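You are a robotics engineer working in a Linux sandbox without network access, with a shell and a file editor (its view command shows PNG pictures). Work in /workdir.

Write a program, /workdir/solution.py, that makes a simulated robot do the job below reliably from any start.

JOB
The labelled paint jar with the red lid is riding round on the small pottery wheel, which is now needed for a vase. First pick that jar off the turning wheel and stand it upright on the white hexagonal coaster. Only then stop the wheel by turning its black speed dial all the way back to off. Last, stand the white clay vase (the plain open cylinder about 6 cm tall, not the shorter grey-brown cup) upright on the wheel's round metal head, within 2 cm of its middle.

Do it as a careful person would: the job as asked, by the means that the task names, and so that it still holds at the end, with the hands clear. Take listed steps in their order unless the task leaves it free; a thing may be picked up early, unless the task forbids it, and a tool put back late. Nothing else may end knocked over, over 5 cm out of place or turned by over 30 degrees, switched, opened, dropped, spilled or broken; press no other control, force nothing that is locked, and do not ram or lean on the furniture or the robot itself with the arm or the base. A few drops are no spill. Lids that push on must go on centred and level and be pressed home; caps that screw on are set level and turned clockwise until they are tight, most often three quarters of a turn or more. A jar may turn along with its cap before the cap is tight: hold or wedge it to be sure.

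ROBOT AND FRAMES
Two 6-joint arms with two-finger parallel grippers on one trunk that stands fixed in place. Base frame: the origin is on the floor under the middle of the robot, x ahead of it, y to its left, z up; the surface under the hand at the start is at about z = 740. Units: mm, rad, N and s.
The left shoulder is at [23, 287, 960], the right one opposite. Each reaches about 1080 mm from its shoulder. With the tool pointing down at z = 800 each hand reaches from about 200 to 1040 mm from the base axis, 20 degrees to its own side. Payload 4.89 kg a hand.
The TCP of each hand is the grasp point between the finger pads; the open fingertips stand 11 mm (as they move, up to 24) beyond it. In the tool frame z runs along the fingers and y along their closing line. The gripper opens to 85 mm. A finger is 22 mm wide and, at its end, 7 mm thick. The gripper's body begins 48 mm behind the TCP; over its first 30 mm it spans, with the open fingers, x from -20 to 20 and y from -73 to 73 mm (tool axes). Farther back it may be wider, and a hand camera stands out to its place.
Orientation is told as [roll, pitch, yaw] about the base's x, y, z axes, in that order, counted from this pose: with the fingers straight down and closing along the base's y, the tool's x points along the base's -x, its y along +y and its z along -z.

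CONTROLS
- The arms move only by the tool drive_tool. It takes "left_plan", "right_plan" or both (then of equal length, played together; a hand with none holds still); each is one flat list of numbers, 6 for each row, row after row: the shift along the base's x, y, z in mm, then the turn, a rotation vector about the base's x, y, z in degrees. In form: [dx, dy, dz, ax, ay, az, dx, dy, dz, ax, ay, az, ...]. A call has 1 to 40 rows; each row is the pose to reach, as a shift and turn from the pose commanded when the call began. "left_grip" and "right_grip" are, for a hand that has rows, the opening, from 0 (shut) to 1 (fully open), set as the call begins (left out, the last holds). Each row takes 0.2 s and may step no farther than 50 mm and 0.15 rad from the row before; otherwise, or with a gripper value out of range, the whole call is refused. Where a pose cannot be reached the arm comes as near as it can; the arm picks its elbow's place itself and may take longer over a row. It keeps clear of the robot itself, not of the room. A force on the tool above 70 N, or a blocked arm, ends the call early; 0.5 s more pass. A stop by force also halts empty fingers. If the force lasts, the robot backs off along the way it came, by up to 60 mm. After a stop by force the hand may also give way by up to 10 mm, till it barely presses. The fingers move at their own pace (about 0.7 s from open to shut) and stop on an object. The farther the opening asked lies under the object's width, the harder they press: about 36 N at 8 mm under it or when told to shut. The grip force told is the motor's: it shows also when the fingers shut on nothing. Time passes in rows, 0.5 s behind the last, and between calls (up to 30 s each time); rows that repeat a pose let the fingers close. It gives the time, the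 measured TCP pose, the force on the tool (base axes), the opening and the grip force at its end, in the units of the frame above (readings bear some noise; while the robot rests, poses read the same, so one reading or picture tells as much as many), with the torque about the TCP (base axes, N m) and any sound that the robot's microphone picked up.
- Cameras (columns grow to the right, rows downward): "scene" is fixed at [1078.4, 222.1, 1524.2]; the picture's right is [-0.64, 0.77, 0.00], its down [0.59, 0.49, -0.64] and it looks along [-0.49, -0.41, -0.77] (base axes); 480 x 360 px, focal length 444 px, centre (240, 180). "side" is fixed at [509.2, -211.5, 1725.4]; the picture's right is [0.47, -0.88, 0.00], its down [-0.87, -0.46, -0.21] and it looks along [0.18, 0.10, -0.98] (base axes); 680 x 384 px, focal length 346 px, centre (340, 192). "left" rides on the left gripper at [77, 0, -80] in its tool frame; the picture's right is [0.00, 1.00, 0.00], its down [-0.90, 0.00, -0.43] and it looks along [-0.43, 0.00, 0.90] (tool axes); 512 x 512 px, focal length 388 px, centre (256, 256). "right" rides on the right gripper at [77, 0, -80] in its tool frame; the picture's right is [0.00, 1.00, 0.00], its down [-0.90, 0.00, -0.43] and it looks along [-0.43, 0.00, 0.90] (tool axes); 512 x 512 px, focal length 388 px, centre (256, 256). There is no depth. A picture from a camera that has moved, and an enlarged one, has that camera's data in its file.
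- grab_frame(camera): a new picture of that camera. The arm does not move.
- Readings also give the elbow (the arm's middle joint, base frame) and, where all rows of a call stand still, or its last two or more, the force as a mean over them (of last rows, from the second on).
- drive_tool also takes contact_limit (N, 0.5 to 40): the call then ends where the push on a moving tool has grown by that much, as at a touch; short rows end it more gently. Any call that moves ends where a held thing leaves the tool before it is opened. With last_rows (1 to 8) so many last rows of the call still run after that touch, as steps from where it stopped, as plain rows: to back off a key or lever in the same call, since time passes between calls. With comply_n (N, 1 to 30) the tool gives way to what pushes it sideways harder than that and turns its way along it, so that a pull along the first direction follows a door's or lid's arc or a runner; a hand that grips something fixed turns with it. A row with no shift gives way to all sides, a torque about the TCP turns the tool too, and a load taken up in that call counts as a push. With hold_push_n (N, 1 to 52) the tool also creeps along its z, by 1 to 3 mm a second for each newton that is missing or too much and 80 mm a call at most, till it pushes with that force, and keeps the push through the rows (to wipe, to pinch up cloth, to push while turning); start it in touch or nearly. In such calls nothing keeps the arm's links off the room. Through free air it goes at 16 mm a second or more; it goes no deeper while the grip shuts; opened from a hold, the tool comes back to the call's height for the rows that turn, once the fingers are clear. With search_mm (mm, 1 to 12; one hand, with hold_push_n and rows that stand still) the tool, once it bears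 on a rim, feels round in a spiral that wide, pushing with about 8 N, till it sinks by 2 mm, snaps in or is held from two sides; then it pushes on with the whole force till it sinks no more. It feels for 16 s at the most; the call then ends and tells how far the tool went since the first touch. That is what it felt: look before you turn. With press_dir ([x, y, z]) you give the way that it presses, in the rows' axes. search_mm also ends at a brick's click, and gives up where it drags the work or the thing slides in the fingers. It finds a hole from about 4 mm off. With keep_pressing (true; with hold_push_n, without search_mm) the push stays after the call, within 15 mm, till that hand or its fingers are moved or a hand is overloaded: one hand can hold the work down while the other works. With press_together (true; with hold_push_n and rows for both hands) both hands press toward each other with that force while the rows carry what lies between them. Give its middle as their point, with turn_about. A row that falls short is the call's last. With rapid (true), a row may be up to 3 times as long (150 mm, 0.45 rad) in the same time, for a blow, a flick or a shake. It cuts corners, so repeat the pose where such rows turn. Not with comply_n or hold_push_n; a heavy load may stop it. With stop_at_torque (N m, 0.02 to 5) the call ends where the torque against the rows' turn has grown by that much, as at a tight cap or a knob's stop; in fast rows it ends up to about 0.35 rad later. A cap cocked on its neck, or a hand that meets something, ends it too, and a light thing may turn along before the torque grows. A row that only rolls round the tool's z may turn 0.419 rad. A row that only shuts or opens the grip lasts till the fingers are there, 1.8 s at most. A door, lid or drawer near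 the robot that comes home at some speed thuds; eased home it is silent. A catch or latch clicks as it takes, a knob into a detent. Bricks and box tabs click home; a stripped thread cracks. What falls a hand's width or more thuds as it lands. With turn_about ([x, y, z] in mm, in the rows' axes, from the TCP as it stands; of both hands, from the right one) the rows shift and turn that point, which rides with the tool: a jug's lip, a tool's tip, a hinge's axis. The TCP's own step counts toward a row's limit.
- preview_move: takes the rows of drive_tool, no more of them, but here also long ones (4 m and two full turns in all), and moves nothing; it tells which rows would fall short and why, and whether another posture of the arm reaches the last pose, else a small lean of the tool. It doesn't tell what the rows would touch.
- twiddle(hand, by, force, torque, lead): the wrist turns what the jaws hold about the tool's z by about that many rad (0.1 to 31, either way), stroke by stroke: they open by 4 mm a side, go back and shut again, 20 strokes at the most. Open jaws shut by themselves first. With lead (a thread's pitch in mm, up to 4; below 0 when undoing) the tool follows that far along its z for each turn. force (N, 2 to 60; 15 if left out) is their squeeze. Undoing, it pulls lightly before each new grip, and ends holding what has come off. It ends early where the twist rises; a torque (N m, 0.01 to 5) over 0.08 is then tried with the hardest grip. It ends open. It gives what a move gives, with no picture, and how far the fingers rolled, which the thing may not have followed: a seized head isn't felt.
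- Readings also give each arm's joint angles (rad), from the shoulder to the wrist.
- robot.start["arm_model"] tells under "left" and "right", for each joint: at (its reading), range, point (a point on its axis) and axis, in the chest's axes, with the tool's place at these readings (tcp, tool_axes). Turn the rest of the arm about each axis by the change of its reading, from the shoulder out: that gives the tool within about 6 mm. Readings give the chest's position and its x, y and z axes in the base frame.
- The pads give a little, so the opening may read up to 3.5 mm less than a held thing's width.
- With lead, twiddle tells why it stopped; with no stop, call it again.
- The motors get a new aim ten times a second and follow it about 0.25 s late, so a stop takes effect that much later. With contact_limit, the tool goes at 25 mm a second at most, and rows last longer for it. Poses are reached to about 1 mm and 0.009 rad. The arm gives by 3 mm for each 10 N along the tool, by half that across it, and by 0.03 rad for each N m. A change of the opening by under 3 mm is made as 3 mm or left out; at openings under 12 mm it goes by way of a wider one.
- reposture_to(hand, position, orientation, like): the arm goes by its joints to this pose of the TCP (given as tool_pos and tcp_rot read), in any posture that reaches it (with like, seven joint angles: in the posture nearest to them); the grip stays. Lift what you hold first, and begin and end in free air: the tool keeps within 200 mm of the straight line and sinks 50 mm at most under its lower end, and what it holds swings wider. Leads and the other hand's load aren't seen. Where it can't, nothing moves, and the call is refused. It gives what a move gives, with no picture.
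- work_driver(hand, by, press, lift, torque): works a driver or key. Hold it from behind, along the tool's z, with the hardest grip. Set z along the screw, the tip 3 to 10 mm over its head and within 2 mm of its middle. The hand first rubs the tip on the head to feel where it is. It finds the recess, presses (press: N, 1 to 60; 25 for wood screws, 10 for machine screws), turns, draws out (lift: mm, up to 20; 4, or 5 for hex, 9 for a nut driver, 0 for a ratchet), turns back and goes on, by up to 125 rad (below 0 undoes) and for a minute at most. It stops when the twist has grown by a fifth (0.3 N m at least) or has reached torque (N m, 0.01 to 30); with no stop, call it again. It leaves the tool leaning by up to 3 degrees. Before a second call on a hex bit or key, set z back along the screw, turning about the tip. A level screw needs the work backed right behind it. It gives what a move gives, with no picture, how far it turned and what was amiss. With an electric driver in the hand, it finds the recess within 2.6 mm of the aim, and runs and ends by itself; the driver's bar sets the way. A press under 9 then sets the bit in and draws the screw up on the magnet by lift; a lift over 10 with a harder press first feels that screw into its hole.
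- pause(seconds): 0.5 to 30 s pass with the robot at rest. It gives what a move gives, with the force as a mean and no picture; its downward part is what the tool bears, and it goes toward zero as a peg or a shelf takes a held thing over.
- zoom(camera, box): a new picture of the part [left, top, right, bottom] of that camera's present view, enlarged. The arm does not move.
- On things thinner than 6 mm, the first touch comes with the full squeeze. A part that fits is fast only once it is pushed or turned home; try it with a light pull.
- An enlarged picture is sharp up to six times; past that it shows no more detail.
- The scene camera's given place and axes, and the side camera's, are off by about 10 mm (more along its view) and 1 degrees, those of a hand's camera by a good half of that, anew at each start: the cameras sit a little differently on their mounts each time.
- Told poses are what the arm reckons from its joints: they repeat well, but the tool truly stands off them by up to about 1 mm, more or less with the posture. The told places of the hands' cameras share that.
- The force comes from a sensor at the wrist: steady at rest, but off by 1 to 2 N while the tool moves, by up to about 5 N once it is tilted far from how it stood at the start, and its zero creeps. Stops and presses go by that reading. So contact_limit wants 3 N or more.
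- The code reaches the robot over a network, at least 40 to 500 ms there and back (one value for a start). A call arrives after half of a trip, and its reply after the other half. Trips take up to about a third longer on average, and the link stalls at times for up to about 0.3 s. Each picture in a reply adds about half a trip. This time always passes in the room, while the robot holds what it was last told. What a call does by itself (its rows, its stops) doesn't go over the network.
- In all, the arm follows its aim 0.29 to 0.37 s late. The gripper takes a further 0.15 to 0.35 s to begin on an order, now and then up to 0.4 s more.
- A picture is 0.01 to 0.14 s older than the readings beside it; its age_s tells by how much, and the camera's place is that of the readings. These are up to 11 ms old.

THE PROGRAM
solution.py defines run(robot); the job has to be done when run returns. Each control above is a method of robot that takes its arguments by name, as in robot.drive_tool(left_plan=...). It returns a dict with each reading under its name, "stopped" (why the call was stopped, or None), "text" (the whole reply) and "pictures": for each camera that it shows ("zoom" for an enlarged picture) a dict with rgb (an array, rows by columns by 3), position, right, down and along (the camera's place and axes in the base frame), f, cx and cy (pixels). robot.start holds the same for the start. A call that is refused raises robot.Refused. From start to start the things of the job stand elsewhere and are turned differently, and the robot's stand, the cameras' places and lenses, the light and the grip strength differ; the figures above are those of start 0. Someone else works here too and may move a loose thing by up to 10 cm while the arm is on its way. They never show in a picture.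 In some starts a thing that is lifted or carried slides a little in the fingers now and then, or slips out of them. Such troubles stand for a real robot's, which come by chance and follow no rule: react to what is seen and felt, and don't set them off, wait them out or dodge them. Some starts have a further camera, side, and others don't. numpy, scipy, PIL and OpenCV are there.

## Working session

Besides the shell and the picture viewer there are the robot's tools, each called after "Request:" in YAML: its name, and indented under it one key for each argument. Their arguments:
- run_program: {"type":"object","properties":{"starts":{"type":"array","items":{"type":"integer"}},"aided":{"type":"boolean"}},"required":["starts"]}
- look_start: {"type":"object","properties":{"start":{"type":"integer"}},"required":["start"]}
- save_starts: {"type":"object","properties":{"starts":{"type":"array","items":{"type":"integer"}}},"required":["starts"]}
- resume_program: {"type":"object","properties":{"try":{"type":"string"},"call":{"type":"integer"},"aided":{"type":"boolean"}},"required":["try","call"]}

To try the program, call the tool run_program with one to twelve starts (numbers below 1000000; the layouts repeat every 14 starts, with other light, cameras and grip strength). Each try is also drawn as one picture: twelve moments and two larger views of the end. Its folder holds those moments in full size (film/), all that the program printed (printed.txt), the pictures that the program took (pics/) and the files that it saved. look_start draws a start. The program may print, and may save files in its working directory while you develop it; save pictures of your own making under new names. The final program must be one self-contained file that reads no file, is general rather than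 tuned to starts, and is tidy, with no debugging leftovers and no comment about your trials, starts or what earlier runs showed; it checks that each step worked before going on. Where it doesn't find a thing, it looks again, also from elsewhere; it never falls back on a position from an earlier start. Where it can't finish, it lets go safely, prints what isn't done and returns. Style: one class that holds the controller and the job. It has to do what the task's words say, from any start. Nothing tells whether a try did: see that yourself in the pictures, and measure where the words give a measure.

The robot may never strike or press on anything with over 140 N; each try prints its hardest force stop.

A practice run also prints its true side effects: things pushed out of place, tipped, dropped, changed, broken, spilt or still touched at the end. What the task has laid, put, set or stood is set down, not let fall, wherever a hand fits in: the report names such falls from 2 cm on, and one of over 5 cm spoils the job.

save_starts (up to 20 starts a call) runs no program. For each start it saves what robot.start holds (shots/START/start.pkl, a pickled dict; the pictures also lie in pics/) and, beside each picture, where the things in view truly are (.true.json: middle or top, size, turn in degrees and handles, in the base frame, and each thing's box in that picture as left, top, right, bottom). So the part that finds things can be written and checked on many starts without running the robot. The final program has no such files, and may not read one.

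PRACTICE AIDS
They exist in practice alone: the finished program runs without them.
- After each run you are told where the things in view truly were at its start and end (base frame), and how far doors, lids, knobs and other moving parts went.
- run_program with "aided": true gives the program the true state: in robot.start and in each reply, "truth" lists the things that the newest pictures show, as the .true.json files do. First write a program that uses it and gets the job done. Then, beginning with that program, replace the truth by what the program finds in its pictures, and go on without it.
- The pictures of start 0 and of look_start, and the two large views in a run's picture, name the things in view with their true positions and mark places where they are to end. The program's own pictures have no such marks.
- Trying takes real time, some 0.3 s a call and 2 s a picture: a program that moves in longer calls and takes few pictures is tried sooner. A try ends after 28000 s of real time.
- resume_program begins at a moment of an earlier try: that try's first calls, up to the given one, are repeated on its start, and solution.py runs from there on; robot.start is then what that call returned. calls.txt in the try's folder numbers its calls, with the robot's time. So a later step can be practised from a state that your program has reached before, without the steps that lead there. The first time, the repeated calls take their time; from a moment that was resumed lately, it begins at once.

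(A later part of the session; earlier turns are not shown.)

```bash
cd /workdir; cat dev/final.py
```

```text
"""Move the paint jar from the turning wheel to the hexagonal coaster, stop the wheel, stand the vase on it.

Lengths are in mm and angles in degrees. A pose is [x, y, z, azimuth, tilt]: the fingers close along a level line
and lean forward from the vertical by the tilt, toward the azimuth. A thing's place is the middle of its top.
"""
import cv2
import numpy as np
from scipy.optimize import least_squares
from scipy.spatial.transform import Rotation

HANDS = ("left", "right")
UP = np.array([0.0, 0.0, 1.0])
FINGERS_DOWN = np.diag([-1.0, 1.0, -1.0])
FULL_OPENING = 85.0
LENS_PLACE = np.array([77.0, 0.0, -80.0])
LENS_AXES = Rotation.from_euler("zy", [90, -25.47], degrees=True).as_matrix()

BENCH = 740.0
CROSSING_HEIGHT = 960.0
SURVEY_HEIGHT, SURVEY_RADIUS = 1030.0, 780.0
TOP = {"coaster": 747.0, "wheel": 842.0, "dial": 792.0}
HEIGHT = {"jar": 63.4, "vase": 63.0}
RADIUS = {"jar": 27.0, "vase": 24.0, "coaster": 38.0, "wheel": 60.1, "dial": 15.0}
PROFILE = {"jar": ([0, 13.4, 24, 55, 59.5], [25.5, 25.7, 27, 27, 25.2]),  # depths under the top, radii there
           "vase": ([0, 4, 55, 62.5], [22.5, 23.3, 22.5, 21.3])}
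PAN_RADIUS, PAN_TOP = 86.7, 833.5
HOUSING_TOP = 786.0
DIAL_DISTANCE, DIAL_BAR_TOP = 105.0, 805.5
DIAL_OFF = 60.0
GRIP_DEPTH = {"jar": 27.0, "vase": 22.0}
LEAST_TILT = {"jar": 30.0, "vase": 0.0}
HOVER = dict(back=40.0, up=70.0)
CARRY_HEIGHT = 925.0
TRIES = 8
SURE = {"jar": 0.88, "vase": 0.8, "coaster": 0.92, "wheel": 0.68, "dial": 0.8, "held jar": 0.6, "lying": 0.7}


class Unfinished(Exception):
    """A step could not be done."""


def heading(angle):
    angle = np.radians(angle)
    return np.stack([np.cos(angle), np.sin(angle), np.zeros_like(angle)], -1)


def bearing(vector):
    return np.degrees(np.arctan2(vector[..., 1], vector[..., 0]))


def wrap(angle):
    return (angle + 180) % 360 - 180


def apart(a, b):
    return np.linalg.norm((a - b)[..., :2], axis=-1)


def at_height(point, z):
    return np.array([point[0], point[1], z])


def combinations(*values):
    return np.stack(np.meshgrid(*values, indexing="ij"), -1).reshape(-1, len(values)).astype(float)


def grid(centre, half, step):
    side = np.arange(-half, half + step / 2, step)
    return centre + combinations(side, side, [0])


def tool_axes(poses):
    angles = np.asarray(poses)[..., [4, 3]] * [-1, 1]
    return Rotation.from_euler("yz", angles, degrees=True).as_matrix() @ FINGERS_DOWN


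def shifted(poses, back=0.0, up=0.0):
    poses = np.array(poses, float)
    poses[..., :3] += up * UP - back * heading(poses[..., 3])
    return poses


def redness(colours):
    red, green, blue = np.moveaxis(colours, -1, 0)
    return np.minimum(red - green, red - 2 * green + blue)


def whiteness(colours):
    red, _, blue = np.median(np.nan_to_num(colours), axis=1).T
    return np.clip(3.6 * (blue - red) + 0.9 * blue, 0, 1)


class WheelJob:
    def __init__(self, robot):
        self.robot = robot
        self.state = robot.start
        self.arms = {hand: self.measure_arm(hand) for hand in HANDS}
        self.mounts = {hand: (LENS_PLACE, LENS_AXES, 0.0) for hand in HANDS}
        self.wood = {camera: np.median(self.log_colours(picture), axis=(0, 1))
                     for camera, picture in robot.start["pictures"].items()}
        for hand in HANDS:
            self.calibrate(hand, robot.start["pictures"][hand])
        self.overviews = [self.make_view(*item) for item in robot.start["pictures"].items()]
        self.places = {}
        self.hand = None
        self.held = None
        self.astray = None
        self.lying = None

    # ---- Reach and clearance ----

    def measure_arm(self, hand):
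        model = self.robot.start["arm_model"][hand]
        chest = np.array(self.robot.start["chest position"])
        points, axes, tcp = model["point"] + chest, np.array(model["axis"]), model["tcp"] + chest
        links = np.cross([points[3] - points[1], points[4] - points[3]], axes[1])
        return dict(base=at_height(points[0], points[1, 2]), span=np.linalg.norm(links, axis=1).sum(),
                    offset=(points[5] - points[0]) @ axes[1], wrist=abs((tcp - points[4]) @ axes[5]),
                    tool=np.linalg.norm(np.cross(tcp - points[5], axes[5])))

    def outward(self, hand, point):
        """The azimuth at which the arm stretches straight toward a point."""
        arm = self.arms[hand]
        sine = arm["offset"] / np.maximum(apart(point, arm["base"]), abs(arm["offset"]))
        return bearing(point - arm["base"]) - np.degrees(np.arcsin(sine))

    def slack(self, hand, poses):
        """How far the poses lie inside the arm's reach."""
        arm = self.arms[hand]
        along = tool_axes(poses)[..., 2]
        wrist = poses[..., :3] - arm["tool"] * along
        across = heading(self.outward(hand, wrist) + 90)
        link = np.cross(along, across)
        link *= arm["wrist"] / np.linalg.norm(link, axis=-1, keepdims=True)
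        stretch = np.linalg.norm(wrist - link - arm["offset"] * across - arm["base"], axis=-1)
        return np.minimum(arm["span"] - stretch, apart(wrist, arm["base"]) - 260)

    @staticmethod
    def fingertip(opening):
        return np.sqrt(57.5 ** 2 - (opening / 2 - 5.7) ** 2) - 33

    def hull(self, poses, opening):
        """Points on the outside of the fingers, the gripper and its camera."""
        tip, half = self.fingertip(opening), opening / 2
        edges = [((11, half, tip), (11, half, tip - 37)), ((11, half + 7, tip), (13, half + 14, tip - 7)),
                 ((13, half + 14, tip - 7), (14, half + 32, tip - 48)), ((20, 0, -50), (20, half + 20, -50)),
                 ((20, half + 30, -50), (20, 73, -95)), ((38, 0, -95), (27, 27, -95))]
        points = np.vstack([np.linspace(a, b, 4) for a, b in edges])
        points = np.vstack([points, points * [-1, 1, 1], np.linspace((40, 15, -95), (86, 15, -84), 4), [(97, 15, -107)]])
        points = np.vstack([points, points * [1, -1, 1]])
        return poses[..., None, :3] + points @ np.swapaxes(tool_axes(poses), -1, -2)

    def gaps(self, poses, opening, but):
        """The gaps between the hand and the bench and each known thing, taken as an upright cylinder or cone."""
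        points = self.hull(poses, opening)
        shapes = [(place, RADIUS[name], DIAL_BAR_TOP if name == "dial" else place[2], 0)
                  for name, place in self.places.items() if name != but]
        if "dial" in self.places:
            wheel, dial = self.places["wheel"], self.places["dial"]
            shapes += [(wheel, PAN_RADIUS, PAN_TOP, 0.3)]
            shapes += [(dial + shift * np.cross(self.front(dial), UP), 46, HOUSING_TOP, 0) for shift in (-40, 0, 40)]
        gaps = [points[..., 2] - BENCH]
        for centre, radius, top, flare in shapes:
            above = points[..., 2] - top
            beside = apart(points, centre) - radius - flare * np.minimum(above, 0)
            outside = np.hypot(np.maximum(beside, 0), np.maximum(above, 0))
            gaps.append(outside + np.minimum(np.maximum(beside, above), 0))
        return np.min(gaps, -1)

    def strain(self, hand, stages, opening, but):
        """A cost for each choice of a run of poses: infinite where one is out of reach or touches something."""
        slack = np.min([self.slack(hand, poses) for poses in stages], 0)
        gaps = np.min([self.gaps(poses, opening, but) for poses in stages], 0)
        twist = np.abs(wrap(stages[0][:, 3] - self.outward(hand, stages[0][:, :3])))
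        cost = np.abs(stages[0][:, 4]) + 0.15 * twist + 0.04 * np.maximum(35 - slack, 0) ** 2
        cost += 0.3 * (np.maximum(20 - gaps, 0) ** 2).sum(0) + (0 if hand == self.hand else 5)
        return np.where((slack > 6) & (gaps.min(0) > 1) & (twist < 100), cost, np.inf)

    # ---- Motion ----

    def frame(self, hand):
        turn = Rotation.from_euler("xyz", self.state[hand + "_tcp_rot"]).as_matrix()
        return np.array(self.state[hand + "_tool_pos"]), turn @ FINGERS_DOWN

    def pose(self, hand):
        position, axes = self.frame(hand)
        azimuth = wrap(bearing(axes[:, 1]) - 90)
        return np.r_[position, azimuth, np.degrees(np.arctan2(axes[:, 2] @ heading(azimuth), -axes[2, 2]))]

    def opening(self, hand):
        return self.state[hand + "_opening"]

    def send(self, hand, rows, opening=None, **options):
        if opening is not None:
            options[hand + "_grip"] = float(np.clip(opening / FULL_OPENING, 0, 1))
        self.state = self.robot.drive_tool(**{hand + "_plan": np.ravel(rows).tolist()}, **options)
        return self.state["stopped"]

    def follow(self, hand, poses, **options):
        """Run through the poses, one to a row; gives the reason for a stop, or None."""
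        for part in np.array_split(poses, (len(poses) - 1) // 40 + 1):
            position, axes = self.frame(hand)
            turns = Rotation.from_matrix(tool_axes(part) @ axes.T).as_rotvec(degrees=True)
            stopped = self.send(hand, np.hstack([part[:, :3] - position, turns]), **options)
            if stopped:
                return stopped
        return None

    def move(self, hand, goals, step=40.0, **options):
        """Go from goal to goal in straight lines that bend toward the shoulder where the reach runs out."""
        poses, start = [], self.pose(hand)
        for goal in goals:
            way = goal - start
            rows = max(np.linalg.norm(way[:3]) / step, np.linalg.norm(way[3:]) / 7.5)
            if rows > 0.02:
                ramp = np.r_[0.5, np.ones(int(np.ceil(rows)) - 1), 0.5]
                poses.extend(start + way * np.cumsum(ramp)[:, None] / ramp.sum())
            start = goal
        poses = np.array(poses + [start])
        inward = heading(self.outward(hand, poses[:, :3]) + 180)
        for _ in range(100):
            tight = (self.slack(hand, poses) < 4) & (apart(poses[:, :3], self.arms[hand]["base"]) > 650)
            poses[tight, :3] += 2 * inward[tight]
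        return self.follow(hand, poses, **options)

    def travel(self, hand, goal, **options):
        """Rise, cross over and come down to the goal."""
        start = self.pose(hand)
        height = max(CARRY_HEIGHT if self.held else CROSSING_HEIGHT, start[2], goal[2])
        stopped = self.move(hand, [shifted(start, up=height - start[2]), shifted(goal, up=height - goal[2]), goal], **options)
        return not stopped and np.linalg.norm(self.pose(hand)[:3] - goal[:3]) < 5

    def set_opening(self, hand, opening, rows=2):
        self.send(hand, np.zeros((rows, 6)), opening=opening)

    def park(self, hand):
        side = 1 if hand == "left" else -1
        self.travel(hand, np.array([420.0, 480.0 * side, 1090.0, 0.0, 0.0]), opening=FULL_OPENING)

    def use(self, hand):
        """Get the other arm out of this one's way."""
        if hand != self.hand:
            self.park("left" if hand == "right" else "right")
            self.hand = hand

    # ---- Pictures ----

    @staticmethod
    def log_colours(picture):
        return np.log(cv2.GaussianBlur(picture["rgb"].astype(np.float32), (0, 0), 0.6) + 8)

    def make_view(self, camera, picture):
        view = dict(colours=self.log_colours(picture) - self.wood[camera], f=picture["f"],
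                    centre=np.array([picture["cx"], picture["cy"]]) - 0.5)
        if camera not in HANDS:
            axes = np.column_stack([picture[axis] for axis in ("right", "down", "along")])
            return dict(view, place=np.array(picture["position"]), axes=axes)
        position, axes = self.frame(camera)
        lens_place, lens_axes, _ = self.mounts[camera]
        return dict(view, place=position + axes @ lens_place, axes=axes @ lens_axes)

    def take_view(self, camera):
        self.state = self.robot.pause(seconds=0.5)
        picture = self.robot.grab_frame(camera=camera)["pictures"][camera]
        if camera in HANDS and self.opening(camera) > FULL_OPENING - 1:
            self.calibrate(camera, picture)
        return self.make_view(camera, picture)

    def take_close_view(self, hand, view, point, half):
        """An enlarged picture round a point of the hand's present view."""
        half = half * view["f"] / np.linalg.norm(point - view["place"])
        middle = np.clip(self.project(view, point), half, len(view["colours"]) - half)
        box = [int(edge) for edge in np.r_[middle - half, middle + half]]
        return self.make_view(hand, self.robot.zoom(camera=hand, box=box)["pictures"]["zoom"])

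    def without(self, view, name):
        """The view with the part that a standing thing covers blanked out."""
        ring = self.places[name] + (RADIUS[name] + 1) * heading(np.arange(0, 360, 15.0))
        outline = cv2.convexHull(self.project(view, np.vstack([ring, ring - HEIGHT[name] * UP])).astype(np.int32))
        return dict(view, colours=cv2.fillConvexPoly(view["colours"].copy(), outline, (np.nan,) * 3))

    @staticmethod
    def project(view, points):
        local = (points - view["place"]) @ view["axes"]
        return view["centre"] + view["f"] * local[..., :2] / np.maximum(local[..., 2:], 1.0)

    @staticmethod
    def read(view, pixels):
        """Log colours relative to the bench's wood; NaN outside the picture."""
        flat = pixels.reshape(-1, 2).astype(np.float32)
        sheet = np.resize(flat, (len(flat) // 1000 + 1, 1000, 2))
        colours = cv2.remap(view["colours"], sheet, None, cv2.INTER_LINEAR, borderValue=(np.nan,) * 3)
        return colours.reshape(-1, 3)[:len(flat)].reshape(pixels.shape[:-1] + (3,))

    def sample(self, view, centres, offsets):
        return self.read(view, self.project(view, centres[:, None] + offsets))

    @staticmethod
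    def vote(contrast, among=True):
        """From -1 to 1: how much of an outline shows the contrast that it should."""
        among = np.broadcast_to(among, contrast.shape)
        return (np.nan_to_num(np.tanh(contrast)) * among).sum(-1) / np.maximum(among.sum(-1), 1)

    @staticmethod
    def facing(view, centres, normals):
        return (view["place"] - centres) @ normals.T > 0

    def calibrate(self, hand, picture):
        """Find how the camera sits on its mount from the edges of the open fingers."""
        if self.mounts[hand][2] > 0.85:
            return
        edges = [((9.65, 43.8, 9.6), (9.65, 48.4, 9.6), 12), ((-6, 42.8, 11), (6, 42.8, 11), 14),
                 ((-11, 42.8, -23), (-11, 42.8, 4), 24), ((11, 49.45, 5), (11, 49.45, -24), 20),
                 ((11, 44.8, -26.4), (11, 48.4, -26.4), 6)]
        points = np.vstack([np.linspace(a, b, count) for a, b, count in edges])
        tangents = np.vstack([np.tile(np.subtract(b, a), (count, 1)) for a, b, count in edges])
        points, tangents = (np.vstack([half, half * [1, -1, 1]]) for half in (points, tangents))
        view = dict(self.make_view(hand, picture), place=LENS_PLACE, axes=LENS_AXES)

        def mounted(error):
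            return dict(view, place=LENS_PLACE + error[:3],
                        axes=LENS_AXES @ Rotation.from_rotvec(error[3:], degrees=True).as_matrix())
< truncated lines 324-489 >
...azimuth=None, least_slant=12, radius=np.inf):
        """The cost, the hand and a pose at this height that looks at the point as steeply as the reach allows."""
        aim = 8 if self.held else 18
        tilts = [self.pose(hand)[4]] if self.held else np.arange(least_slant - aim, 50, 3)
        azimuth = self.outward(hand, point) if azimuth is None else azimuth
        poses = combinations([0], [0], [0], azimuth + np.arange(-90, 91, 10), tilts)
        axes = tool_axes(poses)
        lens, sight = axes @ LENS_PLACE, axes @ [-np.sin(np.radians(aim)), 0, np.cos(np.radians(aim))]
        poses[:, :3] = point - lens - sight * ((point[2] - height - lens[:, 2]) / sight[:, 2])[:, None]
        cost = poses[:, 4] + 0.4 * np.abs(poses[:, 3] - azimuth) + (0 if hand == self.hand else 15)
        twist = np.abs(poses[:, 3] - self.outward(hand, point))
        cost[(self.slack(hand, poses) < 15) | (twist > 100) | (np.hypot(*poses[:, :2].T) > radius)] = np.inf
        return cost.min(), hand, poses[cost.argmin()]

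    def look_at(self, point, height, **wishes):
        """Aim a hand's camera at the point; gives its view, or None if no hand gets there."""
        hands = [self.hand] if self.held else HANDS
        cost, hand, pose = min((self.viewpoint(hand, point, height, **wishes) for hand in hands), key=lambda v: v[0])
        if np.isinf(cost):
            return None
        self.use(hand)
        self.travel(hand, pose, opening=None if self.held else FULL_OPENING)
        return self.take_view(hand)

    def spot(self, view, name, point, half=130):
        """Note the thing's place if the view clearly shows it near the point."""
        if view is None:
            return False
        score, place = self.search(view, name, self.levelled(name, grid(point, half, 3.0)))[0]
        if score > SURE[name]:
            self.places[name] = place
        return score > SURE[name]

    def hints(self, name):
        """Rough places for a thing in the wide views, best first. The wheel gives itself away by the red lid."""
        cells = self.levelled(name, grid(np.array([700.0, 100.0, 0.0]), 700, 3.0))
        if name == "wheel":
            name, cells = "jar", cells + HEIGHT["jar"] * UP
        matches = [match for view in self.overviews for match in self.search(view, name, cells, count=3)]
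        return [place for score, place in sorted(matches, key=lambda match: -match[0])[:6] if score > 0.45]

    def where_to_look(self, name):
        """The last known place, the hints, new hints with the arms out of the way, then the bench piece by piece."""
        if name in self.places:
            yield self.places[name]
        else:
            yield from self.hints(name)
        if not self.held:
            self.park(self.hand or "left")
        self.overviews = [self.take_view(camera) for camera in self.wood if camera not in HANDS]
        yield from self.hints(name)
        for x, side in ((400, 1), (620, -1), (840, 1), (1060, -1)):
            yield from (np.array([x, y, 0.0]) for y in np.arange(-400, 701, 220)[::side])

    def find(self, name):
        """Look for a thing from high up until a hand's camera shows it."""
        tried = []
        for point in self.where_to_look(name):
            if all(apart(point, other) > 60 for other in tried):
                tried.append(point)
                view = self.look_at(self.levelled(name, point), SURVEY_HEIGHT, radius=SURVEY_RADIUS)
                if self.spot(view, name, point, 170):
                    return view
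        raise Unfinished(f"the {name} was not found")

    def inspect(self, name):
        """Measure a thing's place from close above it, or search for it if it has gone; gives the view."""
        place = self.places[name]
        view = self.look_at(place, max(place[2] + 120, CROSSING_HEIGHT))
        return view if self.spot(view, name, place) else self.find(name)

    def read_dial(self):
        """Measure the dial's place; gives how far it has to turn, anticlockwise from above, to be off."""
        wheel, known = self.places["wheel"], self.places.get("dial")
        toward = bearing(wheel - known) if known is not None else np.mean([self.outward(hand, wheel) for hand in HANDS])
        cells = grid(at_height(wheel, TOP["dial"]), 120, 2.0)
        cells = cells[np.abs(apart(cells, wheel) - DIAL_DISTANCE) < 8]
        for azimuth in toward + np.array([0, -35, 35, -70, 70]):
            point = at_height(wheel - 90 * heading(azimuth), TOP["dial"])
            view = self.look_at(point, CROSSING_HEIGHT + 20, azimuth=azimuth, least_slant=25)
            score, dial = self.search(view, "dial", cells)[0] if view else (0, None)
            if score > SURE["dial"]:
                close = self.take_close_view(self.hand, view, dial, 40)
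                dial = self.search(close, "dial", grid(dial, 4, 1.0))[0][1]
                angle, clarity = self.pointer_angle(close, dial)
                if clarity > 0.3:
                    self.places["dial"] = dial
                    return wrap(bearing(wheel - dial) + DIAL_OFF - angle)
        raise Unfinished("the dial was not found")

    def free_spot(self, name, source, target):
        """A bare piece of bench in front of the wheel by way of which a thing can get from source to target."""
        wheel = self.places["wheel"]
        front = self.front(self.places["dial"])
        spots = wheel + combinations([260, 320], np.arange(-240, 241, 60)) @ np.array([front, np.cross(UP, front)])
        spots[:, 2] = BENCH + HEIGHT[name]
        others = [place for other, place in self.places.items() if other != name]
        spots = [spot for spot in spots if min(apart(spot, place) for place in others) > 120]
        costs = [self.plan(name, source, spot)[0] + self.plan(name, spot, target)[0] for spot in spots]
        for cost, spot in sorted(zip(costs, spots), key=lambda choice: choice[0]):
            view = self.look_at(spot, SURVEY_HEIGHT) if np.isfinite(cost) else None
            if view:
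                patch = self.sample(view, grid(at_height(spot, BENCH), 50, 4.0), 0)[:, 0]
                odd = ~(np.abs(patch[:, 2] - patch[:, 0]) < 0.15) | (np.abs(patch[:, 1] - np.median(patch[:, 1])) > 0.35)
                if odd.mean() < 0.03 and np.median(patch[:, 1]) > -0.5:
                    return spot
        raise Unfinished(f"no hand can bring the {name} to its place")

    # ---- Picking up and setting down ----

    def grip_pose(self, hand, name, place, tilt):
        """The cost of the best pose with this tilt that holds a thing whose top is at the place, and that pose."""
        azimuths = self.outward(hand, place) + np.arange(-95, 96, 5)
        poses = combinations(*(place - GRIP_DEPTH[name] * UP)[:, None], azimuths, [tilt])
        stages = [poses, shifted(poses, up=30), shifted(poses, back=HOVER["back"]), shifted(poses, **HOVER)]
        cost = self.strain(hand, stages, FULL_OPENING, but=name)
        return cost.min(), poses[cost.argmin()]

    def plan(self, name, source, target):
        """The cost, the hand and the pose to take a thing in so that the same grip can set it down at the target."""
        choices = []
        for hand in HANDS:
            for tilt in np.arange(LEAST_TILT[name], 56, 2.5):
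                (taking, pose), (setting, _) = (self.grip_pose(hand, name, place, tilt) for place in (source, target))
                choices.append((taking + setting, hand, pose))
        return min(choices, key=lambda choice: choice[0])

    def holds(self, name):
        return abs(self.opening(self.hand) - 2 * RADIUS[name] + 2) < 7

    def let_go(self):
        """Open the fingers, gently at first, and draw the hand back and up."""
        for opening in (self.opening(self.hand) + 10, FULL_OPENING):
            self.set_opening(self.hand, opening)
        self.held = None
        pose = self.pose(self.hand)
        self.move(self.hand, [shifted(pose, back=10, up=40), shifted(pose, **HOVER)], step=20)

    def pick(self, name, hand, pose):
        """Take a last look from just above the thing, then grip and lift it."""
        circling = name == "jar" and self.places[name][2] > TOP["wheel"]
        landmark = "wheel" if circling else name
        expected = self.places[landmark]
        self.use(hand)
        if not self.travel(hand, shifted(pose, **HOVER), opening=FULL_OPENING):
            return False
        if not self.spot(self.take_view(hand), landmark, expected) or apart(self.places[landmark], expected) > 12:
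            return False
        pose[:2] = (self.places[landmark][:2] + expected[:2]) / 2 if circling else self.places[landmark][:2]
        way = [shifted(pose, back=HOVER["back"]) if circling else shifted(pose, up=40), pose]
        if self.move(hand, way, step=5, contact_limit=8):
            self.move(hand, [shifted(pose, **HOVER)], step=10)
            return False
        if circling:
            for opening in FULL_OPENING - 3.3 * np.arange(1, 5):
                self.set_opening(hand, opening, rows=4)
        self.set_opening(hand, 0, rows=3)
        if self.holds(name):
            self.held = name
            self.move(hand, [shifted(self.pose(hand), up=30)], step=10)
        if not self.holds(name):
            self.let_go()
        return bool(self.held)

    def seat(self, view):
        """Measure where the held jar's top is; gives how far that lies ahead of the TCP and above it."""
        pose = self.pose(self.hand)
        axes = np.array([heading(pose[3]), UP])
        offsets = combinations(np.arange(-30, 31, 1.0), GRIP_DEPTH["jar"] + np.arange(-42, 9, 0.5))
        scores = self.score_held_jar(view, pose[:3] + offsets @ axes)
        seen = scores.max() > SURE["held jar"]
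        offset = offsets[scores > scores.max() - 0.04].mean(0) if seen else np.array([0.0, GRIP_DEPTH["jar"]])
        self.places["jar"] = pose[:3] + offset @ axes
        return offset

    def hover(self, name, target, near):
        """Bring the held thing over the target; gives the pose that stands it there, or None if out of reach."""
        cost, pose = self.grip_pose(self.hand, name, target, self.pose(self.hand)[4])
        if np.isinf(cost):
            return None
        if near:
            self.move(self.hand, [shifted(pose, up=30)], step=10)
        else:
            self.travel(self.hand, shifted(pose, up=70 if name == "jar" else 45))
        return pose

    def set_down(self, name, target):
        """Carry the held thing over, check that the coaster is still there, lower it until it touches and let go."""
        hand, source = self.hand, self.places[name]
        for _ in range(TRIES):
            near = np.linalg.norm(target - source) < 80
            pose = self.hover(name, target, near)
            if pose is None:
                target = source
                continue
            if name == "jar" and self.holds(name):
                view = self.take_view(hand)
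                ahead, above = self.seat(view)
                pose = shifted(pose, back=ahead, up=GRIP_DEPTH[name] - above)
                if not near and apart(target, self.places["coaster"]) < 10:
                    if not self.spot(self.without(view, name), "coaster", target):
                        self.find("coaster")
                    if apart(target, self.places["coaster"]) > 5:
                        target = self.places["coaster"] + HEIGHT[name] * UP
                        continue
            if self.holds(name) and not self.move(hand, [shifted(pose, up=25), shifted(pose, up=12)], step=5, contact_limit=6):
                self.move(hand, [shifted(pose, up=-45)], step=1.6, contact_limit=4)
            break
        if self.holds(name):
            self.astray = None
        self.places[name] = self.levelled(name, self.pose(hand)[:3])
        self.let_go()

    def transfer(self, name, support, tolerance):
        """Stand a thing on the middle of its support, again if need be, until a picture shows it there."""
        for _ in range(TRIES):
            source, target = self.places[name], self.places[support] + HEIGHT[name] * UP
            if source[2] > TOP["wheel"] and name == "jar":
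                source = at_height(self.places["wheel"], source[2])
            if np.isinf(self.plan(name, source, target)[0]):
                target = self.free_spot(name, source, target)
            _, hand, pose = self.plan(name, source, target)
            if self.pick(name, hand, pose):
                self.set_down(name, target)
            view = self.inspect(name)
            self.spot(self.without(view, name), support, self.places[support])
            if apart(self.places[name], self.places[support]) < tolerance:
                return
        raise Unfinished(f"the {name} is not on the middle of the {support}")

    # ---- The dial ----

    def dial_poses(self, azimuths, tilts):
        """Poses with the fingertips astride the dial's bar, leaning away from the wheel's pan."""
        poses = combinations(*self.places["dial"][:, None], azimuths, tilts)
        axes = tool_axes(poses)
        poses[:, :3] += (3.5 - 11 * axes[:, 2, :1]) * UP - self.fingertip(8) * axes[..., 2]
        return shifted(poses, back=5)

    def turn_dial(self, turn):
        off = bearing(self.places["wheel"] - self.places["dial"]) + DIAL_OFF
        tilts = np.arange(25, 56, 2.5)
        stages = [self.dial_poses([azimuth], tilts) for azimuth in np.linspace(off - turn, off, 5)]
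        stages.append(shifted(stages[0], back=30, up=40))
        costs = np.array([self.strain(hand, stages, 12, but="dial") for hand in HANDS])
        if np.isinf(costs.min()):
            raise Unfinished("no hand can turn the dial")
        side, choice = np.unravel_index(costs.argmin(), costs.shape)
        hand = HANDS[side]
        self.use(hand)
        if self.travel(hand, stages[-1][choice], opening=24):
            if not self.move(hand, [stages[0][choice]], step=4, contact_limit=6):
                self.set_opening(hand, 0, rows=3)
                azimuths = np.r_[np.arange(off - turn, off - 10, 4), np.arange(off - min(turn, 8), off + 3, 1.5)]
                self.follow(hand, self.dial_poses(azimuths, [tilts[choice]]), stop_at_torque=0.3)
                self.set_opening(hand, 15)
            self.move(hand, [shifted(self.pose(hand), back=35, up=35)], step=10)

    def stop_wheel(self):
        for _ in range(TRIES):
            turn = self.read_dial()
            if turn < 4:
                return
            self.turn_dial(turn)
        raise Unfinished("the dial is not at off")

    # ---- The job ----

    def run(self):
        for name in ("vase", "coaster", "wheel"):
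            self.find(name)
        self.read_dial()
        self.inspect("wheel")
        self.places["jar"] = self.places["wheel"] + HEIGHT["jar"] * UP
        self.transfer("jar", "coaster", 10)
        self.stop_wheel()
        self.transfer("vase", "wheel", 12)
        self.park(self.hand)


def run(robot):
    WheelJob(robot).run()
```

```bash
cd /workdir; cat dev/tail.py; cat dev/show.sh; cat dev/build.sh; cat dev/patch.py; cat dev/exp22.py; ls runs | tail -20
```

```text
# ================= dev wrapper =================
import pickle, time, traceback, builtins
LOG=open('log.txt','w')
def print(*a):
    builtins.print(*a,file=LOG,flush=True)
    if str(a[0]).startswith(('RESULT','Traceback','Not done')): builtins.print(*a)
np.set_printoptions(suppress=True, precision=1, linewidth=200)
NAMES={'jar':'red paint jar','vase':'dry clay vase','coaster':'hexagonal clay coaster','dial':'wheel speed dial','wheel':'top of the wheel head'}
class Spy:
    def __init__(s,robot):
        s._r=robot; s.start=robot.start; s.Refused=robot.Refused; s.truth={}; s.n=0; s.note(robot.start)
    def note(s,o):
        for t in o.get('truth') or []:
            old=s.truth.get(t['name']); s.truth[t['name']]=t
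            if old and t['name'] not in ('wheel head','red paint jar lid') and ('centre' in t or 'top' in t):
                a,b=(np.array(x.get('centre') or x.get('top')) for x in (old,t))
                W=s.truth.get('top of the wheel head')
                if t['name']=='red paint jar' and W and abs(b[2]-872)<2 and t.get('tilt',0)<2:
                    ra,rb=(apart(x,np.array(W['top'])) for x in (a,b))
                    if abs(ra-rb)>1.5 or rb<13: print(f'      TRUTH orbit {rb:.1f}')
                elif np.linalg.norm(a-b)>3 or abs(old.get('tilt',0)-t.get('tilt',0))>2 or abs(old.get('now',0)-t.get('now',0))>0.5:
                    print('      TRUTH',t['name'],b,'tilt',t.get('tilt'),'now',t.get('now'))
    def __getattr__(s,k):
        def call(**kw):
            o=getattr(s._r,k)(**kw); s.n+=1
            if k=='drive_tool':
                h='left' if 'left_plan' in kw else 'right'
                ex={a:round(b,2) for a,b in kw.items() if not a.endswith('plan')}
                R=Rotation.from_euler('xyz',o[h+'_tcp_rot']).as_matrix()@FINGERS_DOWN; az=wrap(bearing(R[:,1])-90); tl=np.degrees(np.arctan2(R[:,2]@heading(az),-R[2,2]))
                print(f"  #{s.n} t={o['time_s']:.1f} {h[0]} rows={len(kw[h+'_plan'])//6} {ex} ->",np.r_[o[h+'_tool_pos'],az,tl],'F',np.array(o[h+'_ft_force']),'T',[round(x,2) for x in o[h+'_torque']],'open',o[h+'_opening'],o[h+'_grip_force'],(o['stopped'] or '').split(';')[0],' '.join(l for l in o['text'].split('\n') if 'sound' in l.lower() or 'heard' in l.lower()))
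            else: print(f'  #{s.n}',k,kw)
            s.note(o); return o
        return call
class Dev(WheelJob):
    saved=[]
    def true(self,name):
        t=self.robot.truth.get(NAMES[name]); return None if t is None else np.array(t.get('centre') or t.get('top'))
    def __init__(self,robot):
        self.saved=[]; super().__init__(robot)
    def make_view(self,camera,picture):
        v=super().make_view(camera,picture); v['id']=len(self.saved)
        self.saved.append(dict(camera=camera,jpg=cv2.imencode('.png',picture['rgb'])[1],wood=self.wood[camera],searches=[],n=self.robot.n,held=getattr(self,'held',None),pose=self.pose(camera) if camera in HANDS else None,truth=dict(self.robot.truth),**{k:v[k] for k in('f','centre','place','axes')}))
        return v
    def search(self,view,name,cells,count=1):
        m=super().search(view,name,cells,max(count,2)); t=self.true(name)
        self.saved[view['id']]['searches'].append((name,cells.mean(0),np.ptp(cells[:,0])/2,m,t))
        print('    search',name,'z',round(m[0][1][2]) if m[0][1] is not None else 0,[(round(float(a),2),None if b is None else b[:2].round(1).tolist()) for a,b in m],'err',None if t is None or m[0][1] is None else (m[0][1]-t)[:2])
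        return m[:count]
    def seat(self,view):
        r=super().seat(view); t=self.true(self.held); p=self.pose(self.hand)
        print('    seat',r,'err',None if t is None else np.array([heading(p[3]),UP])@(self.places[self.held]-t-[0,0,33.4 if self.held=='jar' else 31.5])); return r
    def pointer_angle(self,view,dial):
        a,c=super().pointer_angle(view,dial); print(f"    pointer to turn {wrap(bearing(self.places['wheel']-dial)+60-a):.1f} clarity {c:.2f}"); return a,c
    def calibrate(self,hand,picture):
        q=self.mounts[hand][2]; super().calibrate(hand,picture)
        if q!=self.mounts[hand][2]: print('    mount',hand,self.mounts[hand][0]-LENS_PLACE,round(self.mounts[hand][2],2))
def traced(name):
    def f(self,*a,**k):
        print(name,*[x for x in a if not isinstance(x,dict)]); r=getattr(WheelJob,name)(self,*a,**k)
        if r is not None and not isinstance(r,dict): print('  =',name,r)
        return r
    setattr(Dev,name,f)
for _n in ['find','inspect','read_dial','turn_dial','let_go','pick','set_down','move_jar','stop_wheel','move_vase','park','free_spot','transfer','where_is']:
    if hasattr(WheelJob,_n): traced(_n)
def run(robot):
    j=Dev(Spy(robot))
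    try: j.run()
    except Unfinished as e: print('Not done',e)
    except Exception: print(traceback.format_exc())
    pickle.dump(j.saved,open('views.pkl','wb'))
#!/bin/sh
# show.sh run-dir [from-pattern] [to-pattern]
grep -v -e "pause {" -e "grab_frame" -e "zoom {" /workdir/runs/$1/log.txt | sed -n "/${2:-.}/,/${3:-ZZZ}/p" | sed -e 's/ T \[[^]]*\]//' -e "s/'//g" -e 's/  */ /g' | cut -c1-${W:-200}
#!/bin/sh
cd /workdir/dev; if [ "$1" = final ]; then cp final.py ../solution.py; else cat final.py tail.py $1 > ../solution.py; fi; python -m py_compile ../solution.py && echo built; rm -rf ../__pycache__
s=open('/workdir/dev/final.py').read()
def rep(a,b):
    global s
    assert s.count(a)==1,(s.count(a),a)
    s=s.replace(a,b)
def between(a,b,new):
    global s
    assert s.count(a)==1,(s.count(a),a)
    i=s.index(a); j=s.index(b,i+1); s=s[:i]+new+s[j:]
def done(): open('/workdir/dev/final.py','w').write(s)

class Lay(Dev):
    def run(self):
        rng=np.random.default_rng(int(self.robot.start['left_tool_pos'][0]*10))
        for name in ("vase", "coaster", "wheel"): self.find(name)
        self.read_dial(); self.inspect("wheel"); self.places["jar"]=self.places["wheel"]+HEIGHT["jar"]*UP
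        f=self.front(self.places['dial']); l=np.cross(UP,f); W=self.places['wheel']
        for name in ('jar','vase'):
            src=self.places[name]
            for _ in range(200):
                spot=at_height(W+rng.uniform(190,380)*f+rng.uniform(-170,150)*l,BENCH+RADIUS[name]+12)
                if min(apart(spot,self.places[o]) for o in ('vase','jar') if o!=name)>110 and apart(spot,self.places['coaster'])>60: break
            c,hand,pose=min([(*self.grip_pose(h,name,src,t),h) for h in HANDS for t in (45,50)],key=lambda c:c[0]),None,None
            if np.isinf(c[0]): continue
            hand,pose=c[2],c[1]
            if not self.pick(name,hand,pose): continue
            p=self.pose(hand); az=self.outward(hand,spot)+rng.uniform(-80,80)
            goal=np.r_[spot,az,p[4]-90]
            if self.slack(hand,goal[None])[0]<10: goal[3]=self.outward(hand,spot)+80
            self.travel(hand,np.r_[spot[:2],925,goal[3],p[4]]); self.move(hand,[np.r_[spot[:2],925,goal[3:]],shifted(goal,up=20)])
            self.move(hand,[shifted(goal,up=-20)],step=2,contact_limit=4); self.let_go()
            self.places[name]=at_height(spot,803)
            for k in range(2):
                for kw in (dict(height=960),dict(height=1030),dict(height=930,least_slant=45)):
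                    v=self.look_at(spot+np.r_[rng.uniform(-50,50,2),0]*(len(kw)==1),azimuth=wrap(goal[3]+180*k) if len(kw)>1 else None,**kw)
                    if v is not None: self.saved[v['id']]['lying']=(name,goal[3],dict(self.robot.truth))
def run(robot):
    j=Lay(Spy(robot))
    try: j.run()
    except Exception: print(traceback.format_exc())
    pickle.dump(j.saved,open('views.pkl','wb'))
008_start13
008_start2
009_start10
009_start11
009_start12
009_start3
009_start4
009_start5
009_start6
009_start7
009_start8
009_start9
010_start8
011_start8
012_start14
012_start16
012_start18
012_start19
012_start24
012_start25
```

```bash
cd /workdir; sed -n 322,492p dev/final.py
```

```text
                        axes=LENS_AXES @ Rotation.from_rotvec(error[3:], degrees=True).as_matrix())

        def outline(error):
            pixels, ahead = self.project(mounted(error), np.array([points, points + 0.1 * tangents]))
            normals = (ahead - pixels)[:, ::-1] * [1, -1]
            return pixels, normals / np.linalg.norm(normals, axis=1, keepdims=True)

        shifts = combinations(*[np.arange(-21, 21.1, 1.5)] * 3)
        pixels, across = self.project(view, points[::2] - shifts[:, None]), 3.5 * outline(np.zeros(6))[1][::2]
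        contrast = np.linalg.norm(self.read(view, pixels + across) - self.read(view, pixels - across), axis=-1)
        seen = np.isfinite(contrast)
        votes = self.vote(contrast / 0.5, seen) * (seen.mean(1) > 0.55)
        for _ in range(4):
            shift = shifts[votes.argmax()]
            votes[np.linalg.norm(shifts - shift, axis=1) < 3.5] = 0
            error, quality = self.fit_outline(view, outline, np.r_[shift, 0, 0, 0], np.repeat([6, 0.6], 3))
            if quality > self.mounts[hand][2]:
                self.mounts[hand] = (mounted(error)["place"], mounted(error)["axes"], quality)

    def fit_outline(self, view, outline, guess, spread):
        """Adjust an outline's parameters to the picture's edges; also gives the share of it that lies on them."""
        values = guess
        for reach in (7, 4, 3, 2):
            pixels, normals = outline(values)
            offsets = np.arange(-reach - 0.5, reach + 0.6, 0.25)
            profile = np.exp(self.read(view, pixels[:, None] + offsets[:, None] * normals[:, None]) / 2)
            contrast = np.nan_to_num(np.linalg.norm(profile[:, 4:] - profile[:, :-4], axis=2))
            edges = pixels + offsets[contrast.argmax(1) + 2, None] * normals
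            clear = contrast.max(1) > 0.025

            def misfit(trial):
                return ((outline(trial)[0] - edges) * normals).sum(1)[clear]

            values = least_squares(lambda trial: np.r_[misfit(trial), (trial - guess) / spread], values,
                                   loss="cauchy", f_scale=max(0.5, reach / 5)).x
        seen = np.isfinite(profile).all(axis=(1, 2)).sum()
        return values, (np.abs(misfit(values)) < 1).sum() / max(seen, 0.6 * len(pixels))

    # ---- What the things look like: each score samples a margin inside and outside the thing's outline ----

    def score_jar(self, view, centres, margin):
        out = heading(np.arange(0, 360, 18.0))
        inner = self.sample(view, centres, np.vstack([(25.7 - margin) * out, 10 * out[::4]]))
        outer = self.sample(view, centres, (25.7 + margin) * out)
        near = self.facing(view, centres, out)
        far_edge = self.vote((redness(inner[:, :20]) - redness(outer)) / 0.2, ~near)
        whole_edge = self.vote(np.abs(inner[:, :20] - outer).max(-1) / 0.2)
        return 0.85 * np.minimum(self.vote(redness(inner) / 0.2), far_edge) + 0.15 * whole_edge

    def score_coaster(self, view, centres, margin):
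        scores = []
        for turn in np.arange(0, 60, 3 * margin):
            sides = np.repeat(np.arange(0, 360, 60.0), 3) + turn
            out = heading(sides)
            edge = 33.5 * out + np.tile([-13, 0, 13], 6)[:, None] * heading(sides + 90)
            foot = (TOP["coaster"] - BENCH) * self.facing(view, centres, out)[..., None] * UP
            step = self.sample(view, centres, edge - margin * out) - self.sample(view, centres, edge + margin * out - foot)
            seen = np.isfinite(step[..., 0])
            whiter = np.minimum(step[..., 2] / 0.12, (step[..., 2] - step[..., 0]) / 0.08)
            scores.append(self.vote(whiter, seen) * np.minimum(seen.mean(1) / 0.55, 1))
        return np.max(scores, 0)

    def score_vase(self, view, centres, margin):
        out = heading(np.arange(0, 360, 20.0))
        rim = self.sample(view, centres, 20.8 * out)
        hole = self.sample(view, centres, (18.3 - margin) * out)
        outer = self.sample(view, centres, (23.5 + margin) * out)
        ring = self.vote((rim - hole).mean(-1) / 0.15)
        far_edge = self.vote(np.abs(rim - outer).max(-1) / 0.12, ~self.facing(view, centres, out))
        return (0.75 * ring + 0.25 * far_edge) * whiteness(rim)

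    def score_wheel(self, view, centres, margin):
        out = heading(np.arange(0, 360, 10.0))
        head, pan = (self.sample(view, centres, (radius - margin) * out + rise * UP)
                     - self.sample(view, centres, (radius + margin) * out + rise * UP)
                     for radius, rise in ((RADIUS["wheel"], 0), (PAN_RADIUS, PAN_TOP - TOP["wheel"])))
        return 0.6 * self.vote(head[..., 0] / 0.15) + 0.4 * self.vote(np.abs(pan).max(-1) / 0.15)

    def score_dial(self, view, centres, margin):
        out = heading(np.arange(0, 360, 10.0))
        near = self.facing(view, centres, out)
        foot = (TOP["dial"] - HOUSING_TOP) * near[..., None] * UP
        inner = self.sample(view, centres, (RADIUS["dial"] - margin) * out - foot)
        outer = self.sample(view, centres, (RADIUS["dial"] + margin) * out - foot)
        dark = self.vote(-self.sample(view, centres, 9 * out[::3])[..., 0] / 0.3)
        return 0.8 * self.vote((outer - inner)[..., 0] / 0.5, near | (out @ self.front(centres[0]) > 0)) + 0.2 * dark

    @staticmethod
    def surface(view, name, tops, axis, angles, depths, swell=0.0):
        """Points on the side of the jar or the vase; angles count round its axis from where it faces the camera."""
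        toward = np.cross(np.cross(axis, view["place"] - tops), axis)
        toward /= np.linalg.norm(toward, axis=1, keepdims=True)
        out = heading(angles)[..., :2] @ np.stack([toward, np.cross(axis, toward)], 1)
        return tops[:, None] + (np.interp(depths, *PROFILE[name]) + swell)[:, None] * out - depths[:, None] * axis

    def ring(self, view, name, tops, axis, depth):
        """The colours across the near side of the jar or the vase, at one depth under its top."""
        points = self.surface(view, name, tops, axis, np.linspace(-50, 50, 7), np.full(7, depth))
        return self.read(view, self.project(view, points))

    def silhouette(self, view, name, tops, axis, swell):
        """The colours along the top, the foot and the flanks of the jar or the vase."""
        length, sight = PROFILE[name][0][-1], view["place"] - tops
        above, beside = (sight @ axis)[:, None], np.linalg.norm(np.cross(sight, axis), axis=1, keepdims=True)
        arc, ones, depths = np.linspace(-60, 60, 6), np.ones(6), np.array([3, 10, 27, 36, 45, 54])
        flank = np.degrees(np.arccos(np.minimum(RADIUS[name] / beside, 1))) * ones
        angles = np.hstack([arc + 180 * (above > 0), arc + 180 * (above < -length), flank, -flank])
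        depths = np.r_[-swell * ones, (length + swell) * ones, depths, depths]
        return self.read(view, self.project(view, self.surface(view, name, tops, axis, angles, depths, swell)))

    def score_held_jar(self, view, tops):
        lid, gap, collar, neck, foot, below = (redness(self.ring(view, "jar", tops, UP, depth))
                                               for depth in (11.6, 14, 16.3, 19.2, 56.3, 59.8))
        return self.vote(np.hstack([(lid - gap) / 0.3, (collar - np.maximum(gap, neck)) / 0.3, (foot - below) / 0.15]))

    def score_lying(self, view, name, tops, axis, margin):
        inner, outer = (self.silhouette(view, name, tops, axis, swell) for swell in (-margin, margin))
        if name == "vase":
            side = np.hstack([self.ring(view, name, tops, axis, depth) for depth in (6, 31, 56)])
            return self.vote((inner - outer)[..., 2] / 0.15) * whiteness(side)
        upper, lower, neck = (redness(self.ring(view, name, tops, axis, depth)) for depth in (3, 10, 21))
        lid = self.vote(np.hstack([upper, lower, np.minimum(upper, lower) - neck]) / 0.2)
        return (lid + self.vote(np.abs(inner - outer).max(-1) / 0.2 - 0.3)) / 2

    def front(self, point):
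        return heading(bearing(point - self.places["wheel"]))

    def search(self, view, name, cells, count=1):
        """The best matches for a thing among the cells, as (score, place)."""
        score = getattr(self, "score_" + name)
        pixels = self.project(view, cells)
        cells = cells[((pixels > 0) & (pixels < view["colours"].shape[1::-1])).all(1)]
        if not len(cells):
            return [(0.0, None)]
        scores = np.concatenate([score(view, part, 3.2) for part in np.array_split(cells, len(cells) // 4000 + 1)])
        matches = []
        for _ in range(count):
            peak = cells[scores.argmax()]
            scores[apart(cells, peak) < 35] = -1
            near = grid(peak, 4.5, 0.5)
            rough, sharp = score(view, near, 3.2), score(view, near, 1.5)
            both = rough + sharp
            matches.append((rough.max(), near[both > both.max() - 0.03].mean(0)))
        return sorted(matches, key=lambda match: -match[0])

    def pointer_angle(self, view, dial):
        """The bearing of the white line on the dial's bar, and how clearly it shows."""
        angles = np.arange(0, 360, 1.0)
        line = np.linspace(5, 12, 8)[:, None, None] * heading(angles)
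        centres = grid(at_height(dial, DIAL_BAR_TOP), 1.5, 0.5)
        middle, left, right = (self.sample(view, centres, (line + side * heading(angles + 90)).reshape(-1, 3))[..., 1]
                               for side in (0, 2.2, -2.2))
        contrast = np.nan_to_num(middle - np.maximum(left, right)).reshape(len(centres), len(line), -1).mean(1)
        weights = np.maximum(contrast - 0.85 * contrast.max(), 0).sum(0)
        return bearing(weights @ heading(angles)), contrast.max()

    # ---- Finding things ----

    def levelled(self, name, points):
        """The points at the height that the thing's top has if it stands there."""
        heights = np.full(points.shape[:-1], TOP.get(name, BENCH))
        for support in ("coaster", "wheel"):
            if name in HEIGHT and support in self.places:
                heights[apart(points, self.places[support]) < RADIUS[support] - 4] = TOP[support]
        return points + (heights + HEIGHT.get(name, 0) - points[..., 2])[..., None] * UP

    def viewpoint(self, hand, point, height, azimuth=None, least_slant=12, radius=np.inf):
        """The cost, the hand and a pose at this height that looks at the point as steeply as the reach allows."""
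        aim = 8 if self.held else 18
        tilts = [self.pose(hand)[4]] if self.held else np.arange(least_slant - aim, 50, 3)
        azimuth = self.outward(hand, point) if azimuth is None else azimuth
```

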